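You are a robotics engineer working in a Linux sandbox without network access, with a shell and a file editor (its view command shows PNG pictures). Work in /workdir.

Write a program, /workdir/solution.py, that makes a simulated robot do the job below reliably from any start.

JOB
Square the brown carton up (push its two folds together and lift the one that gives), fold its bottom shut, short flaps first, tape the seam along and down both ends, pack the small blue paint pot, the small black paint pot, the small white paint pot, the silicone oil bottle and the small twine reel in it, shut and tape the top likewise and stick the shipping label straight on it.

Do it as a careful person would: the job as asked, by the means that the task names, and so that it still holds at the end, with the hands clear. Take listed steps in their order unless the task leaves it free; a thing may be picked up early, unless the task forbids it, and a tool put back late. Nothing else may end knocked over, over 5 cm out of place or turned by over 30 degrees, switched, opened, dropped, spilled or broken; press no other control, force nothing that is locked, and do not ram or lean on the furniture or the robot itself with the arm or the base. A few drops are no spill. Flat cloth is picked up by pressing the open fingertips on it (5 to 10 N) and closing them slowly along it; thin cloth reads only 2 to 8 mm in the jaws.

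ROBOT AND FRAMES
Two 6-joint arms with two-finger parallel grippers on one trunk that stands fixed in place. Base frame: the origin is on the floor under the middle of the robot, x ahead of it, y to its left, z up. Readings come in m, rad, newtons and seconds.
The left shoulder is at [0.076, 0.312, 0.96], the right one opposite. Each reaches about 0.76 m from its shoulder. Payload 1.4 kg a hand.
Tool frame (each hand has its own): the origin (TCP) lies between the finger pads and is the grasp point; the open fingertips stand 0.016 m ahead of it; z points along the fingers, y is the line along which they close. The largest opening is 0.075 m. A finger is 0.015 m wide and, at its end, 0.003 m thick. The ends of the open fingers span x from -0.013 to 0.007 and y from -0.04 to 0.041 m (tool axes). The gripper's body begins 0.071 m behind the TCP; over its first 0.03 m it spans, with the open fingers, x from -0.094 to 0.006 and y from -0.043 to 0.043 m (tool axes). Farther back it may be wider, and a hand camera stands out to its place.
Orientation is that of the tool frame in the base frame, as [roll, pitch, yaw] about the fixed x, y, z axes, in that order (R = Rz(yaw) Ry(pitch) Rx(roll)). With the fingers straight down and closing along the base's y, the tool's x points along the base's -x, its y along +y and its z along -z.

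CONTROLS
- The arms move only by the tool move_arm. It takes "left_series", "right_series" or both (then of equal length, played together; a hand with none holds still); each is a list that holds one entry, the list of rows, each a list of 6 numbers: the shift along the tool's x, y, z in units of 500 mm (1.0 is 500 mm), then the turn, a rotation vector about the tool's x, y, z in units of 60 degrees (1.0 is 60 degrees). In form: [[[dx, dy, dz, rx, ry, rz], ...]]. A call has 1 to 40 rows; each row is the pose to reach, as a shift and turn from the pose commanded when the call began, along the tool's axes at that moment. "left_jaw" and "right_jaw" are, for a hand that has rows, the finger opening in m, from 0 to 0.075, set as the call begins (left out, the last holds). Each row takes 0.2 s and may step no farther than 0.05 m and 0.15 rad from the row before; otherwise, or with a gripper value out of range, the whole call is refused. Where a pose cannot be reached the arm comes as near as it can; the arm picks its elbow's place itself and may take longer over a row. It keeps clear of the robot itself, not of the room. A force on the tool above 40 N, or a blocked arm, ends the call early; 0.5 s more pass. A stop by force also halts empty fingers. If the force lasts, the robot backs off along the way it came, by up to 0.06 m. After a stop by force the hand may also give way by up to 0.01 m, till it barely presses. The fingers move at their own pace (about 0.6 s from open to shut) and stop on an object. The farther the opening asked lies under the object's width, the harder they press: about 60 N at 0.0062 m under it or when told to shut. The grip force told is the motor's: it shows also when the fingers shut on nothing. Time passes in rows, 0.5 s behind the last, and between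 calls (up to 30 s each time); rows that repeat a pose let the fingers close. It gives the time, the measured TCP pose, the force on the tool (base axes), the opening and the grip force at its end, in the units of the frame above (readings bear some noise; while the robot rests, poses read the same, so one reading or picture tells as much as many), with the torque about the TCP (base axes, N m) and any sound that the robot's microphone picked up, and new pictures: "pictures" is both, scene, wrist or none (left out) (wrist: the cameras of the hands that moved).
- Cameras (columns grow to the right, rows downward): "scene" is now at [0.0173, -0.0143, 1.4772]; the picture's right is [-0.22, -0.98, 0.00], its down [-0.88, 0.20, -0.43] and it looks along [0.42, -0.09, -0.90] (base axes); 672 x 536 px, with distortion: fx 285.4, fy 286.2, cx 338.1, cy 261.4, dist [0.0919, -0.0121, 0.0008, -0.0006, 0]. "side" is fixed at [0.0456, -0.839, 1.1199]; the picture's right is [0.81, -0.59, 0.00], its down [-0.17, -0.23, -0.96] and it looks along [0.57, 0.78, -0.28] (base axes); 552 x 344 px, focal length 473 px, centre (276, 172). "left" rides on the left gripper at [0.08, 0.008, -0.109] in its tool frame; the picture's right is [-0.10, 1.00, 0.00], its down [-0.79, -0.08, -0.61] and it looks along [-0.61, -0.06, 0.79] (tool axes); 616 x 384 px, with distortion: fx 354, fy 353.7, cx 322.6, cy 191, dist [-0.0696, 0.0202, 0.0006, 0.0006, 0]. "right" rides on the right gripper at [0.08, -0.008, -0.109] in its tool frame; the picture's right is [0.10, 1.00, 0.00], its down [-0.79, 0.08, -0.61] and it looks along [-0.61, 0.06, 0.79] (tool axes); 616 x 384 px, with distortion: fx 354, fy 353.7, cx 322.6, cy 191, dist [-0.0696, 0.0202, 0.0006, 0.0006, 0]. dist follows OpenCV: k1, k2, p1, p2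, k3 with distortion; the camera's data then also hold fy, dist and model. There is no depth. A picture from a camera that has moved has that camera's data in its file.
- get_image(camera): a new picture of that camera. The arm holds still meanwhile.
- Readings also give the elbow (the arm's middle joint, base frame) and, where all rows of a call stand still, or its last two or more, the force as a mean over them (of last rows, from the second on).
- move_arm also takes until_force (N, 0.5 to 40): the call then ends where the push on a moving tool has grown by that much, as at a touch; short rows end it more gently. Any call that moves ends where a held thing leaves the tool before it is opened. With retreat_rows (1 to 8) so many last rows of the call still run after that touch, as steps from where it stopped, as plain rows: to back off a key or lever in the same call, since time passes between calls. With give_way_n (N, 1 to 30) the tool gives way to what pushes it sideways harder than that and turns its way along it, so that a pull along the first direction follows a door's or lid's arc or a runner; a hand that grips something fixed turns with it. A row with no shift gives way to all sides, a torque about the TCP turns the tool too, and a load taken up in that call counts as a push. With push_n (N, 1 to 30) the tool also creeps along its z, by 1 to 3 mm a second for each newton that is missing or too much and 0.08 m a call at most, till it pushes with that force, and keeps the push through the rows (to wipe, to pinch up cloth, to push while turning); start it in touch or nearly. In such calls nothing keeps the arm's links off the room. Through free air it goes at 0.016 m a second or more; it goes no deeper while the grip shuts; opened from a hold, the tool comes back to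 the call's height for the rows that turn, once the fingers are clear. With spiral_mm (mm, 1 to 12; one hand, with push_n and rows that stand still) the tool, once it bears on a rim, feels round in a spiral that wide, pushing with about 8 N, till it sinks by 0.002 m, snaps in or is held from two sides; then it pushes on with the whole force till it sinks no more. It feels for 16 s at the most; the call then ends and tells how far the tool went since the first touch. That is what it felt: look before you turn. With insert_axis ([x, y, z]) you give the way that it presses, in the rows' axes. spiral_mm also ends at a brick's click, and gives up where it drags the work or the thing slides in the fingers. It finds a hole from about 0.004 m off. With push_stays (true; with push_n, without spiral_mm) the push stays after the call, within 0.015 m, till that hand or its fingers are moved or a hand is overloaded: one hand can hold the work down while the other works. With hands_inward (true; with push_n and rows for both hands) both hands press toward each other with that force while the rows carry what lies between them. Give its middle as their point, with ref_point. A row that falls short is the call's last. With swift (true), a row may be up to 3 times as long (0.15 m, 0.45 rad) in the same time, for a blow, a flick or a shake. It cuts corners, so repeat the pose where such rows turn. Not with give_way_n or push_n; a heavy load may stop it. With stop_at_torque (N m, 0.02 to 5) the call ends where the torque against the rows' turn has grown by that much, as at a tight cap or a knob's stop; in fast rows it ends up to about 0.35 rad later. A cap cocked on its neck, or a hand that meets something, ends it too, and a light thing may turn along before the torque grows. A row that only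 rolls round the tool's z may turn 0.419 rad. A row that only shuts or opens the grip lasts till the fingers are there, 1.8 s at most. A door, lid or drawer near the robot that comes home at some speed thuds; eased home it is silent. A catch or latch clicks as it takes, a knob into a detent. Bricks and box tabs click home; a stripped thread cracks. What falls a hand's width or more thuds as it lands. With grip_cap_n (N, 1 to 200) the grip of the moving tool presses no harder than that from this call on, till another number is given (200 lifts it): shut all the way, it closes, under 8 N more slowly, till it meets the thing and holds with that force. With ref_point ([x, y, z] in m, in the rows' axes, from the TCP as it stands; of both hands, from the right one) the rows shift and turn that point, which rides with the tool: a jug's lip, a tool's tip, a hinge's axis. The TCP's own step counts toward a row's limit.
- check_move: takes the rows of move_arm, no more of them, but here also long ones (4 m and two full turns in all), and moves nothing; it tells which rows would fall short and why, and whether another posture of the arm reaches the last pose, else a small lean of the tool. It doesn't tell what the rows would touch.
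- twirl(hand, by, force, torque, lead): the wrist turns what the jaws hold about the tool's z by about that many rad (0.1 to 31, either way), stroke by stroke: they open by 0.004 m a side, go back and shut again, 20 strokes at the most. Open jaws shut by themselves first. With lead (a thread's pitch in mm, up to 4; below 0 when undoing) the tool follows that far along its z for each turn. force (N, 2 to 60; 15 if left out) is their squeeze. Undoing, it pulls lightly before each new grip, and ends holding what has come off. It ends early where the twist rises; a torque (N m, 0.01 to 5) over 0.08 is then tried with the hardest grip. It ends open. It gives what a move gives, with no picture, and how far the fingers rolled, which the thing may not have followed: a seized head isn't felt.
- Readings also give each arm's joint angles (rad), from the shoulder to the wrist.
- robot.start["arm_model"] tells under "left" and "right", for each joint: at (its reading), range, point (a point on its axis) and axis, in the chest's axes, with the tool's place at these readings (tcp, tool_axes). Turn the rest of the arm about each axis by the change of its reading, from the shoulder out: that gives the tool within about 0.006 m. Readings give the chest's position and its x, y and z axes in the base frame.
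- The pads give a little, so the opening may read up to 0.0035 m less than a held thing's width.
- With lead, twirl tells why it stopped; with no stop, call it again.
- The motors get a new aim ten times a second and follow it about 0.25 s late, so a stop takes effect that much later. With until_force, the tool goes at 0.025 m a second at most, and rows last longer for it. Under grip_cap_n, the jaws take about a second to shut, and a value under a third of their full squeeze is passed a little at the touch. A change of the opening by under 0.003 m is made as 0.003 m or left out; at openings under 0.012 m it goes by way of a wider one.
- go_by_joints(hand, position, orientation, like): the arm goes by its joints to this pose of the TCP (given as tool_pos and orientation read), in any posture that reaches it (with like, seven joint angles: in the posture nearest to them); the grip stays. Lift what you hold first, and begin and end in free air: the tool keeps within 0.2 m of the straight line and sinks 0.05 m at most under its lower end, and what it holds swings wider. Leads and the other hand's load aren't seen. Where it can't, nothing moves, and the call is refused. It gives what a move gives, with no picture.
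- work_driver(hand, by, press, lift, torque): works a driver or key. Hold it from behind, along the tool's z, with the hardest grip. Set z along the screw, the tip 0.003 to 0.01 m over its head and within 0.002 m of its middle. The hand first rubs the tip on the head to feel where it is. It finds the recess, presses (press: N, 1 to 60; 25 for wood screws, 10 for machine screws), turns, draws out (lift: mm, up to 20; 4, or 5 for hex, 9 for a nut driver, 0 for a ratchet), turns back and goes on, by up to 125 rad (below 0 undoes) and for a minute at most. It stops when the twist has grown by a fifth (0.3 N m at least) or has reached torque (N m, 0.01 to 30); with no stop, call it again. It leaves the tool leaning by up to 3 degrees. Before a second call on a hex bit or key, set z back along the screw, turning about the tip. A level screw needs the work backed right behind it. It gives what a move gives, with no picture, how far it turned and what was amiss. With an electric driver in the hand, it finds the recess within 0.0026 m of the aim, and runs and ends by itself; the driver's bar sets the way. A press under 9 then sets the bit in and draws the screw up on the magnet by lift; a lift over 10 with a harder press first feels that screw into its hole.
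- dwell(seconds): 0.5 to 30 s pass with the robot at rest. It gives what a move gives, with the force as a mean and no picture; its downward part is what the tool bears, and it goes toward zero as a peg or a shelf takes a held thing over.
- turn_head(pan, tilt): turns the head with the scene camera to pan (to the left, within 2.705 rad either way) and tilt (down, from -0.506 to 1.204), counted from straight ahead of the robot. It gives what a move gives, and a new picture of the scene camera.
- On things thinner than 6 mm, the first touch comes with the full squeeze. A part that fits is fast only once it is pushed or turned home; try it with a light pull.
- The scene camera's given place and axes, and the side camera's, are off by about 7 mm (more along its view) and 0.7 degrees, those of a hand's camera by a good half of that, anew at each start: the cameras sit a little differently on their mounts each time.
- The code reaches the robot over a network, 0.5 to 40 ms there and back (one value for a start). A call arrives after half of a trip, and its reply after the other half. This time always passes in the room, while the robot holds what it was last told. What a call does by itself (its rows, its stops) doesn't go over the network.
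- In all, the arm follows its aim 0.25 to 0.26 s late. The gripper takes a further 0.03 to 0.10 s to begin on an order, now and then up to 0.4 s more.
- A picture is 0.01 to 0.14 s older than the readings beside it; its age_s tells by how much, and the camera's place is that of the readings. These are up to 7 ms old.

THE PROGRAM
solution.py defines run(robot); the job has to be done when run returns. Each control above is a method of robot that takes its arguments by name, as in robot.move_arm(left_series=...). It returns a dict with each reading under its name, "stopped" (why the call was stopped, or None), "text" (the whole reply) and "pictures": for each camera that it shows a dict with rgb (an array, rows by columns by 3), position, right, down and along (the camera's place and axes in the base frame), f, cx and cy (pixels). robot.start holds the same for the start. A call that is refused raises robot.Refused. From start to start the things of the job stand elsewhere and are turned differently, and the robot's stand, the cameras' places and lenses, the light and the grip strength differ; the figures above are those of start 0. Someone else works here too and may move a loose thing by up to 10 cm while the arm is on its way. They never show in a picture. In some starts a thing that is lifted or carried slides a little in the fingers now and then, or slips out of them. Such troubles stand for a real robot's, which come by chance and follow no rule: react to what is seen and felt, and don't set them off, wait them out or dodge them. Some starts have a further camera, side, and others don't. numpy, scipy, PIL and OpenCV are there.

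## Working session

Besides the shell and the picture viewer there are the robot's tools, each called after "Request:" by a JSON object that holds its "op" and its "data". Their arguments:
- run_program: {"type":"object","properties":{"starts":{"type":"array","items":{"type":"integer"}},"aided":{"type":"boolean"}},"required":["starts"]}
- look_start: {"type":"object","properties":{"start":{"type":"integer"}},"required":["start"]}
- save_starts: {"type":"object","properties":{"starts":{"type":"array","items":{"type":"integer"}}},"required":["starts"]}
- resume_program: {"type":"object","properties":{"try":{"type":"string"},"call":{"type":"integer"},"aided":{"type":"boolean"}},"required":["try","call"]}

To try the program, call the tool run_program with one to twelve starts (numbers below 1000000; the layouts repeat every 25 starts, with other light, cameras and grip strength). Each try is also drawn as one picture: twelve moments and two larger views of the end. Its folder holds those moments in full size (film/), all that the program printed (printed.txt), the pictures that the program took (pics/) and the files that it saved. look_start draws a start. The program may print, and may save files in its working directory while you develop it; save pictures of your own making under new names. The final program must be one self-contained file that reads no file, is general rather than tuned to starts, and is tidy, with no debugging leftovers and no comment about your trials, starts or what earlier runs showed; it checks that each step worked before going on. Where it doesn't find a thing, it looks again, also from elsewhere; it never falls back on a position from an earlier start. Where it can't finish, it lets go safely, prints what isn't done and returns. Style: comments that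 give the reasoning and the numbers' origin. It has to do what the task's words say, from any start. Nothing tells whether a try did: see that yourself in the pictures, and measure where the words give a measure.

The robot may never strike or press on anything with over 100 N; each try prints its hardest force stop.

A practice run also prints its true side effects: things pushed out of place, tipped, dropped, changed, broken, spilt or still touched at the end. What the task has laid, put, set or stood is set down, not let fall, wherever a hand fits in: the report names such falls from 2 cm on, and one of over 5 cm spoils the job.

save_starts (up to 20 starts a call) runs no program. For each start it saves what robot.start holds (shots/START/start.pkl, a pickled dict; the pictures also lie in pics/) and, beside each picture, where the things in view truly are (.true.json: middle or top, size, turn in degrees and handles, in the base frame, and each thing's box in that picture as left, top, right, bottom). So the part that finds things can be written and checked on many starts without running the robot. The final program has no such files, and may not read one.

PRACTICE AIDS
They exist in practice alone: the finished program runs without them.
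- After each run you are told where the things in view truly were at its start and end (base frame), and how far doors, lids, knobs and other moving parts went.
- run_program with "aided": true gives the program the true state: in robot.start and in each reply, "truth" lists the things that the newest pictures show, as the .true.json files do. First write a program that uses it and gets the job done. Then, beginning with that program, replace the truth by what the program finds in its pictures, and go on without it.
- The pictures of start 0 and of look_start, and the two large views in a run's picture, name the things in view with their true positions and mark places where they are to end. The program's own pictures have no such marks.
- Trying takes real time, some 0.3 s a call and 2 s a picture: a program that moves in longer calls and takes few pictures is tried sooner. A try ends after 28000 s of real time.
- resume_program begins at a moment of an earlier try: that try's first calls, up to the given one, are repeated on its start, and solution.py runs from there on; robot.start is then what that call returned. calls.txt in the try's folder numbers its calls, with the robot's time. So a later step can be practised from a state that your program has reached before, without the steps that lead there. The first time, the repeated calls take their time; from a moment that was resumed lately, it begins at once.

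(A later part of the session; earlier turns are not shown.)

```bash
cd /workdir && wc src/*.py && cat src/p1_arm.py
```

```text
   81   413  5954 src/dev.py
  518  2826 22033 src/p1_arm.py
  216  1530 12266 src/p2_picture.py
  252  1594 12890 src/p3_things.py
  237  1401 12070 src/p4_bench.py
  174  1122  9558 src/p5_job.py
 1478  8886 74771 total
"""Square up a flat carton, shut and tape its bottom, pack it, shut and tape its top and label it.

The file has four parts: geometry, the arms, the cameras, and the job.
Lengths are in m and forces in N; joint angles are in rad, all other angles in degrees.
"""
import itertools

import cv2
import numpy as np
from scipy.ndimage import map_coordinates
from scipy.optimize import least_squares
from scipy.sparse.csgraph import dijkstra
from scipy.spatial.distance import cdist
from scipy.spatial.transform import Rotation


class Trouble(Exception):
    """A step did not come off."""


# ---------------------------------------------------------------------------------------------
# Geometry
# ---------------------------------------------------------------------------------------------

ZERO = np.zeros(3)
UP = np.array([0.0, 0.0, 1.0])
CORNERS = np.array(list(itertools.product((-1.0, 1.0), repeat=3)))
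TABLE = 0.74  # height of the bench


def unit(v):
    return np.asarray(v, float) / np.linalg.norm(v)


def turn(axis, degrees):
    c, s = np.cos(np.radians(degrees)), np.sin(np.radians(degrees))
    i, j = (axis + 1) % 3, (axis + 2) % 3
    R = np.eye(3)
    R[i, i], R[i, j], R[j, i], R[j, j] = c, -s, s, c
    return R


def Rx(degrees):
    return turn(0, degrees)


def Ry(degrees):
    return turn(1, degrees)


def Rz(degrees):
    return turn(2, degrees)


def axes(z, x):
    """The rotation with this z axis whose x axis comes nearest to x."""
    z = unit(z)
    y = unit(np.cross(z, x))
    return np.c_[np.cross(y, z), y, z]


def frame(origin=ZERO, R=None):
    M = np.eye(4)
    M[:3, 3] = origin
    if R is not None:
        M[:3, :3] = R
    return M


def on_table(x, y, yaw=0.0):
    return frame([x, y, TABLE], Rz(yaw))


def inv(M):
    return frame(-M[:3, :3].T @ M[:3, 3], M[:3, :3].T)


def app(M, points):
    """Points given in the frame M, in the frame that M is given in."""
    return np.asarray(points, float) @ M[:3, :3].T + M[:3, 3]


def moved(M, shift):
    return frame(M[:3, 3] + shift, M[:3, :3])


def twist(x):
    """The frame of a shift and a rotation vector."""
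    return frame(x[:3], Rotation.from_rotvec(x[3:]).as_matrix())


def turn_between(A, B):
    return Rotation.from_matrix(A[:3, :3].T @ B[:3, :3]).as_rotvec()


def apart(A, B):
    return np.linalg.norm(A[:3, 3] - B[:3, 3])


def blend(A, B, u):
    R = A[:3, :3] @ Rotation.from_rotvec(turn_between(A, B) * u).as_matrix()
    return frame(A[:3, 3] * (1 - u) + B[:3, 3] * u, R)


def yaw_of(M):
    return np.degrees(np.arctan2(M[1, 0], M[0, 0]))


def wrapped(degrees, period=360):
    return (degrees + period / 2) % period - period / 2


class Box:
    """A cuboid round the origin of a frame."""

    def __init__(self, M, size):
        self.frame, self.half = M, np.asarray(size, float) / 2

    def corners(self):
        return app(self.frame, CORNERS * self.half)

    def distance(self, points):
        beyond = np.abs(app(inv(self.frame), points)) - self.half
        return np.linalg.norm(beyond.clip(0), axis=-1) + beyond.max(-1).clip(None, 0)


def block(foot, x, y, height):
    """A box that stands on the origin of a frame."""
    return Box(foot @ frame(UP * height / 2), [x, y, height])


def distance(points, boxes):
    return np.min([np.ones(points.shape[:-1])] + [box.distance(points) for box in boxes], axis=0)


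# ---------------------------------------------------------------------------------------------
# The arms
# ---------------------------------------------------------------------------------------------

# Links and ranges as robot.start["arm_model"] gives them, without the joint that stays locked.
SHOULDER = np.array([0.06, 0.3, 0.96])
SHOULDER_OUT, UPPER_ARM, FOREARM, FOREARM_BEND, WRIST = 0.02, 0.264, 0.25224, 0.2402, 0.074
TOOL = np.array([0.044, 0.0, 0.166])
# The elbow's range begins 0.2 rad past the stretched arm, where the arm would lose its reach.
LOW = np.array([-2.583, -1.536, FOREARM_BEND + 0.2, -1.536, 0.035, -2.059])
HIGH = np.array([3.019, 2.059, 3.054, 1.536, 3.107, 2.059])

# Each joint is a servo spring (N m/rad) with dry friction (N m). Its gear bends too (rad/N m),
# which the motor's reading does not show.
SERVO = np.array([80.0, 80.0, 80.0, 10.0, 10.0, 10.0])
FRICTION = np.array([0.27, 0.9, 0.65, 0.07, 0.055, 0.065])
GEAR = np.array([0.001, 0.001, 0.001, 0.015, 0.015, 0.015])
GIVE = 1 / SERVO + GEAR
HAND_WEIGHT, HAND_MIDDLE = 10.0, np.array([-0.038, 0.0, -0.115])

# Places on the hand, in tool axes: the middle of the fingertips, and their camera-side corner.
TIP = np.array([-0.003, 0.0, 0.016])
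HEEL = np.array([0.006, 0.0, 0.016])
# A finger is a wedge: z along it, how far its back reaches along -x, and its thickness.
FINGER = np.array([(0.016, -0.012, 0.003), (0.008, -0.017, 0.005), (0.0, -0.022, 0.007),
                   (-0.01, -0.03, 0.01), (-0.02, -0.038, 0.012), (-0.03, -0.048, 0.015),
                   (-0.04, -0.058, 0.018), (-0.05, -0.075, 0.023), (-0.058, -0.097, 0.028),
                   (-0.071, -0.097, 0.028)])
HAND_BODY = np.array(
    [(x, y, z) for x in (-0.088, -0.057, -0.025, 0.006) for y in (-0.043, 0, 0.043)
     for z in (-0.073, -0.087)]
    + [(-0.044 + 0.03 * np.cos(a), 0.03 * np.sin(a), z) for a in np.arange(8) * np.pi / 4
       for z in (-0.105, -0.125, -0.145)]
    + [(-0.095, y, -0.108) for y in (-0.015, 0.015)])
HAND_CAMERA = np.array(
    [(x, 0, -0.112) for x in (0.01, 0.035, 0.06)]
    + [(0.086 + x, y, -0.117 + z) for x, z in ((0.017, 0), (-0.017, 0), (0, 0.017), (0, -0.017))
       for y in (-0.02, 0.02)])
# Balls (x, y, z, radius) that hold the hand, and the radii of those along the links.
HAND_BALLS = np.array([(-0.005, 0, -0.01, 0.03), (-0.04, 0, -0.07, 0.06), (-0.044, 0, -0.12, 0.045),
                       (0.03, 0, -0.112, 0.025), (0.086, 0, -0.117, 0.03)])
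LINK_RADII = np.array([0.036, 0.036, 0.045, 0.035, 0.05, 0.05, 0.05, 0.05, 0.055, 0.055])
TRUNK = [Box(frame([0, 0, 0.5]), [0.316, 0.75, 0.73]), Box(frame([0, 0, 0.945]), [0.18, 0.82, 0.15]),
         Box(frame([0, 0, 1.25]), [0.14, 0.16, 0.6])]
BENCH = Box(frame([0.72, 0, TABLE - 0.1]), [1.0, 2.0, 0.2])
# About how far the hand moves for one rad of each joint.
LEVERS = np.array([0.45, 0.4, 0.35, 0.25, 0.2, 0.12])


def aim(heading, tilt, roll=0.0):
    """Fingers that lean by tilt from straight down toward a heading; roll 0: camera underneath."""
    return Rz(heading) @ Ry(-tilt) @ np.diag([-1.0, 1.0, -1.0]) @ Rz(roll)


def touching(point, R, part=TIP):
    """The tool pose that puts this part of the hand on the point."""
    return frame(point - R @ part, R)


def finger_points(opening, side):
    return np.array([(x, side * (opening / 2 + y), z) for z, back, thick in FINGER
                     for x in np.linspace(back, HEEL[0], 2 + int(-back / 0.025))
                     for y in (0, thick)])


def hand_points(opening):
    return np.r_[finger_points(opening, 1), finger_points(opening, -1), HAND_BODY, HAND_CAMERA]


class Load:
    """What a hand carries: balls that hold it, its weight and its middle, in tool axes."""

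    def __init__(self, balls=(), weight=0.0, middle=ZERO):
        self.balls, self.weight, self.middle = np.reshape(balls, (-1, 4)), weight, middle


class Posture:
    """An arm's links for rows of joint angles; side is 1 for the right arm and -1 for the left."""

    def __init__(self, side, angles):
        q = np.atleast_2d(angles)
        out = np.c_[np.cos(q[:, 0]), side * np.sin(q[:, 0]), np.zeros(len(q))]
        across = np.c_[-out[:, 1], out[:, 0], out[:, 2]]

        def link(drop):
            return np.sin(drop)[:, None] * out + np.cos(drop)[:, None] * UP

        base = np.tile(SHOULDER * [1, -side, 1], (len(q), 1))
        shoulder = base + SHOULDER_OUT * out
        elbow = shoulder + UPPER_ARM * link(q[:, 1])
        wrist = elbow + FOREARM * link(q[:, 1] + q[:, 2] - FOREARM_BEND)
        drop = q[:, 1:4].sum(1)
        ahead, under = link(drop), link(drop + np.pi / 2)
        palm = wrist + WRIST * ahead
        hand = Rotation.from_euler('XZ', side * np.c_[q[:, 4] - np.pi / 2, q[:, 5]]).as_matrix()
        self.tools = np.tile(np.eye(4), (len(q), 1, 1))
        self.tools[:, :3, :3] = R = np.stack([under, across, ahead], 2) @ hand
        self.tools[:, :3, 3] = palm + R @ TOOL
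        self.pivots = np.stack([base, shoulder, elbow, wrist, palm, palm], 1)
        self.axes = np.stack([side * UP + 0 * out, across, across, across, side * under,
                              side * R[:, :, 2]], 1)
        self.links = np.stack(
            [palm, palm - 0.05 * under, wrist, wrist - 0.04 * under + 0.03 * ahead]
            + [elbow + (wrist - elbow) * u for u in (0, 0.25, 0.5, 0.75)]
            + [shoulder + (elbow - shoulder) * u for u in (0.33, 0.66)], 1)

    def carry(self, points):
        """Points in tool axes, in the base frame."""
        return np.atleast_2d(points) @ self.tools[:, :3, :3].transpose(0, 2, 1) + self.tools[:, None, :3, 3]

    def levers(self, part):
        """How that part of the hand moves with each joint; times a force: the joints' torques."""
        return np.cross(self.axes, self.carry(part) - self.pivots)

    def sag(self):
        return GEAR * -HAND_WEIGHT * self.levers(HAND_MIDDLE)[..., 2]


def angles_for(side, tools):
    """Joint angles for tool poses; the elbow comes out stretched where they lie too far."""
    tools = np.reshape(tools, (-1, 4, 4))
    R = tools[:, :3, :3]
    palm = tools[:, :3, 3] - R @ TOOL - SHOULDER * [1, -side, 1]
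    swing = np.arctan2(palm[:, 1], palm[:, 0])
    out = np.c_[np.cos(swing), np.sin(swing), 0 * swing]
    across = np.cross(UP, out)
    drop = np.arctan2((R[:, :, 2] * out).sum(1), R[:, 2, 2]) % (2 * np.pi)
    ahead = np.sin(drop)[:, None] * out + np.cos(drop)[:, None] * UP
    wrist = palm - SHOULDER_OUT * out - WRIST * ahead
    bend = ((wrist ** 2).sum(1) - UPPER_ARM ** 2 - FOREARM ** 2) / (2 * UPPER_ARM * FOREARM)
    bend = np.arccos(bend.clip(-1, 1))
    upper = (np.arctan2((wrist * out).sum(1), wrist[:, 2])
             - np.arctan2(FOREARM * np.sin(bend), UPPER_ARM + FOREARM * np.cos(bend)))
    hand = np.stack([np.cross(across, ahead), across, ahead], 1) @ R
    return np.c_[side * swing, upper, bend + FOREARM_BEND, drop - upper - bend - FOREARM_BEND,
                 np.pi / 2 + side * np.arctan2(-hand[:, 1, 2], hand[:, 2, 2]),
                 side * np.arctan2(-hand[:, 0, 1], hand[:, 0, 0])]


def spare(angles):
    """How far the joints stay from the ends of their ranges."""
    return np.minimum(angles - LOW, HIGH - angles).min(-1)


def find_route(start, goal, room, margin):
    """Way points in joint space along which room(angles) keeps the margin, or None.

    Near an end that has less room the margin is asked to grow only slowly. Detours come from a
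    random roadmap whose edges are checked when a shortest path first uses them.
    """
    ends = np.array([start, goal])
    at_ends = np.minimum(room(ends), margin) - 0.002
    dice = np.random.default_rng(0)

    def free(Q):
        return room(Q) >= np.minimum(margin, (at_ends + 0.15 * cdist(Q * LEVERS, ends * LEVERS)).min(1))

    def open_between(a, b):
        return free(np.linspace(a, b, 2 + int(np.linalg.norm((a - b) * LEVERS) / 0.012))).all()

    if open_between(start, goal):
        return [goal]
    for spread in (0.08, 0.14, 0.2):
        Q = start + dice.uniform(-0.2, 1.2, (300, 1)).clip(0, 1) * (goal - start)
        Q += dice.normal(size=Q.shape) * dice.uniform(0.2, 1, (300, 1)) * spread / LEVERS.clip(0.3)
        Q = Q.clip(LOW + 0.08, HIGH - 0.08)
        Q = np.r_[ends, Q[free(Q)][:120]]
        lengths, checked = cdist(Q * LEVERS, Q * LEVERS) ** 1.3, set()
        for _ in range(400):
            cost, onward = dijkstra(lengths, indices=1, return_predecessors=True)
            if np.isinf(cost[0]):
                break
            way = [0]
            while way[-1] != 1:
                way.append(onward[way[-1]])
            for i, j in zip(way, way[1:]):
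                if (i, j) not in checked and not open_between(Q[i], Q[j]):
                    lengths[i, j] = lengths[j, i] = 0
                    break
                checked.add((i, j))
            else:
                return list(Q[way[1:]])
    return None


class Arm:
    """One arm. Poses given to it and read from it are true ones, angles are the motors'."""

    def __init__(self, rig, name):
        self.rig, self.name, self.side = rig, name, 1 if name == 'right' else -1
        self.zero = np.zeros(6)  # true minus read joint angles, from the calibration
        self.load = Load()
        self.read(rig.robot.start)
        self.sent = self.reading

    def read(self, reply):
        R = Rotation.from_euler('xyz', reply[self.name + '_orientation']).as_matrix()
        self.reading = frame(reply[self.name + '_tool_pos'], R)
        self.opening = reply[self.name + '_opening']

    @property
    def other(self):
        return self.rig.left if self.side > 0 else self.rig.right

    @property
    def ordered(self):
        return angles_for(self.side, self.sent)[0]

    @property
    def angles(self):
        """The motors' angles, less what the servos' pull bends the gears."""
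        read = angles_for(self.side, self.reading)[0]
        return read - GEAR * SERVO * (self.ordered - read)

    @property
    def pose(self):
        return self.posture(self.angles).tools[0]

    def posture(self, angles):
        return Posture(self.side, angles + self.zero + Posture(self.side, angles + self.zero).sag())

    def solve(self, poses):
        true = angles_for(self.side, poses)
        return true - self.zero - Posture(self.side, true).sag()

    def heading(self, point):
        """The direction from the shoulder to a point."""
        return np.degrees(np.arctan2(point[1] + self.side * SHOULDER[1], point[0] - SHOULDER[0]))

    def give(self, angles, push=ZERO, part=TIP):
        """How far the joints give under the load and when the part pushes with that force."""
        at = Posture(self.side, angles)
        return GIVE * (at.levers(part)[0] @ push + at.levers(self.load.middle)[0, :, 2] * self.load.weight)

    def target(self, pose, push=ZERO, part=TIP, lag=0.0):
        """The angles to order for a pose. Out of range the part keeps its place and the hand leans."""
        q = self.solve(pose)[0]
        ahead = lag + self.give(q.clip(LOW, HIGH), push, part)
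        low, high = LOW + 0.03 - ahead.clip(None, 0), HIGH - 0.03 - ahead.clip(0)
        if ((q < low) | (q > high)).any():
            def miss(angles):
                tool = self.posture(angles).tools[0]
                return np.r_[app(tool, part) - app(pose, part), 0.02 * turn_between(pose, tool)]

            best = least_squares(miss, q.clip(low + 0.01, high - 0.01), bounds=(low, high), gtol=1e-9)
            if np.linalg.norm(best.fun) > 0.015:
                raise Trouble(f'the {self.name} hand cannot reach {pose[:3, 3].round(2)}')
            q = best.x
        return q + ahead

    def lag(self, cap):
        """How far the joints trail the order, scaled down to what a force of cap newtons would do."""
        q = self.angles
        lag = self.ordered - q - self.give(q)
        force = np.linalg.lstsq(Posture(self.side, q).levers(TIP)[0] * GIVE[:, None], lag, rcond=None)[0]
        return lag * min(1.0, cap / (np.linalg.norm(force) + 1e-6))

    def balls(self, loaded=True):
        """Balls that hold the arm as it stands, and its load."""
        at = self.posture(self.angles)
        hand = np.r_[HAND_BALLS, self.load.balls] if loaded else HAND_BALLS
        return np.c_[np.r_[at.carry(hand[:, :3])[0], at.links[0]], np.r_[hand[:, 3], LINK_RADII]]

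    def room(self, angles, boxes, opening=0.0, balls=None, behind=0.02):
        """For each row of angles the least distance from the boxes, the balls and the trunk.

        Only the parts of the fingers count whose z lies under behind.
        """
        at, hand = Posture(self.side, angles + self.zero), hand_points(opening)
        hand = np.r_[np.c_[hand, np.zeros(len(hand))][hand[:, 2] < behind], self.load.balls]
        points = np.concatenate([at.carry(hand[:, :3]), at.links], 1)
        gaps = distance(points, boxes)
        if balls is not None:
            between = cdist(points.reshape(-1, 3), balls[:, :3]) - balls[:, 3]
            gaps = np.minimum(gaps, between.min(1).reshape(gaps.shape))
        # The last five balls lie on the upper arm and the elbow, which belong next to the trunk.
        gaps[:, :-5] = np.minimum(gaps[:, :-5], distance(points[:, :-5], TRUNK))
        return (gaps - np.r_[hand[:, 3], LINK_RADII]).min(1)

    def choose(self, options, poses_of, boxes=(), opening=0.0, behind=0.02, cost=lambda option: 0.0):
        """The option whose poses the arm takes best, and its merit less the option's cost.

        The merit is 0 with 0.12 rad to spare in the joints and 15 mm of room, and falls below that.
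        """
        options = list(options)
        q = self.solve([poses_of(option) for option in options])
        joints = spare(q).reshape(len(options), -1).min(1)
        room = self.room(q.clip(LOW, HIGH), boxes, opening, behind=behind).reshape(len(options), -1).min(1)
        merits = 1.5 * (joints - 0.12).clip(None, 0) + 12 * (room - 0.015).clip(None, 0)
        merits -= [cost(option) for option in options]
        self.chosen = joints[merits.argmax()], room[merits.argmax()]  #dev
        return options[merits.argmax()], merits.max()

    def go(self, *poses, push=ZERO, part=TIP, **options):
        """Move along straight lines through the poses."""
        last, way = self.pose, []
        for pose in poses:
            pieces = 1 + int(apart(last, pose) / 0.04)
            way += [self.target(blend(last, pose, (i + 1) / pieces), push, part) for i in range(pieces)]
            last = pose
        self.rig.play({self: way}, **options)

    def lead(self, poses, cap=8.0, part=TIP, jaw=None, step=0.02):
        """Bring the hand to each pose in turn, ordering it ahead by what it trails (up to cap N)."""
        for pose in poses:
            self.rig.play({self: [self.target(pose, ZERO, part, self.lag(cap))]}, step, jaw)

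    def travel(self, pose, boxes, jaw=None, margin=0.02):
        """Move to a pose through free air, round the boxes and the other arm."""
        opening, balls = max(self.opening, jaw or 0.0), self.other.balls()
        goal = self.target(pose)
        way = find_route(self.angles.clip(LOW, HIGH), goal - self.give(goal),
                         lambda Q: self.room(Q, [BENCH, *boxes], opening, balls), margin)
        if way is None:
            raise Trouble(f'the {self.name} arm finds no way to {pose[:3, 3].round(2)}')
        self.rig.play({self: [q + self.give(q) for q in way]}, 0.045, jaw)

    def grip(self, jaw, force=None):
        """Set the fingers and wait for them; a force caps this and all later grips."""
        cap = {} if force is None else {'grip_cap_n': force}
        self.rig.play({self: [self.ordered] * 4}, jaw=jaw, **cap)
        return self.opening


class Rig:
    """The robot: its two arms, and the calls that move them."""

    def __init__(self, robot):
        self.robot = robot
        self.left, self.right = Arm(self, 'left'), Arm(self, 'right')
        self.arms = self.left, self.right
        self.heard = ''

    def call(self, control, **arguments):
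        try:
            reply = getattr(self.robot, control)(**arguments)
        except self.robot.Refused as why:
            raise Trouble(f'{control} was refused: {why}') from why
        if 'left_tool_pos' in reply:
            for arm in self.arms:
                arm.read(reply)
        self.heard += str(reply.get('heard') or '')
        return reply

    def play(self, ways, step=0.03, jaw=None, **options):
        """Move arms through equally many way points (angles), in rows of at most step metres."""
        rows = {arm: [] for arm in ways}
        last = {arm: arm.ordered for arm in ways}
        for points in zip(*ways.values()):
            goals = {arm: q.clip(LOW + 0.005, HIGH - 0.005) for arm, q in zip(ways, points)}
            count = 1
            for arm, goal in goals.items():
                tools = Posture(arm.side, np.linspace(last[arm], goal, 11)).tools
                for A, B in zip(tools, tools[1:]):
                    # A row may turn 0.15 rad; short rows turn less in proportion.
                    turned = np.linalg.norm(turn_between(A, B)) / min(0.135, 6 * step)
                    count = max(count, int(np.ceil(10 * max(apart(A, B) / step, turned))))
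            for arm, goal in goals.items():
                rows[arm] += list(Posture(arm.side, np.linspace(last[arm], goal, count + 1)[1:]).tools)
            last = goals
        for first in range(0, len(rows[arm]), 40):
            self.send({arm: tools[first:first + 40] for arm, tools in rows.items()}, jaw, options)

    def send(self, rows, jaw, options):
        arguments = dict(options)
        for arm, tools in rows.items():
            arguments[arm.name + '_series'] = [[
                np.r_[app(inv(arm.sent), M[:3, 3]) / 0.5, turn_between(arm.sent, M) / (np.pi / 3)].tolist()
                for M in tools]]
            if jaw is not None:
                arguments[arm.name + '_jaw'] = float(jaw)
        reply = self.call('move_arm', **arguments)
        for arm, tools in rows.items():
            # After a stop or a row that fell short, the next rows count from where the hand is.
            short = reply['stopped'] or any(key.startswith(arm.name + ' hand') for key in reply)
            arm.sent = arm.reading if short else tools[-1]
        if reply['stopped']:
            raise Trouble(f'a move was stopped: {reply["stopped"]}')

    def lead(self, pairs, cap=6.0, step=0.02):
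        """Arm.lead for both hands at once, through pairs of poses (left, right)."""
        for pair in pairs:
            self.play({arm: [arm.target(pose, lag=arm.lag(cap))] for arm, pose in zip(self.arms, pair)}, step)
```

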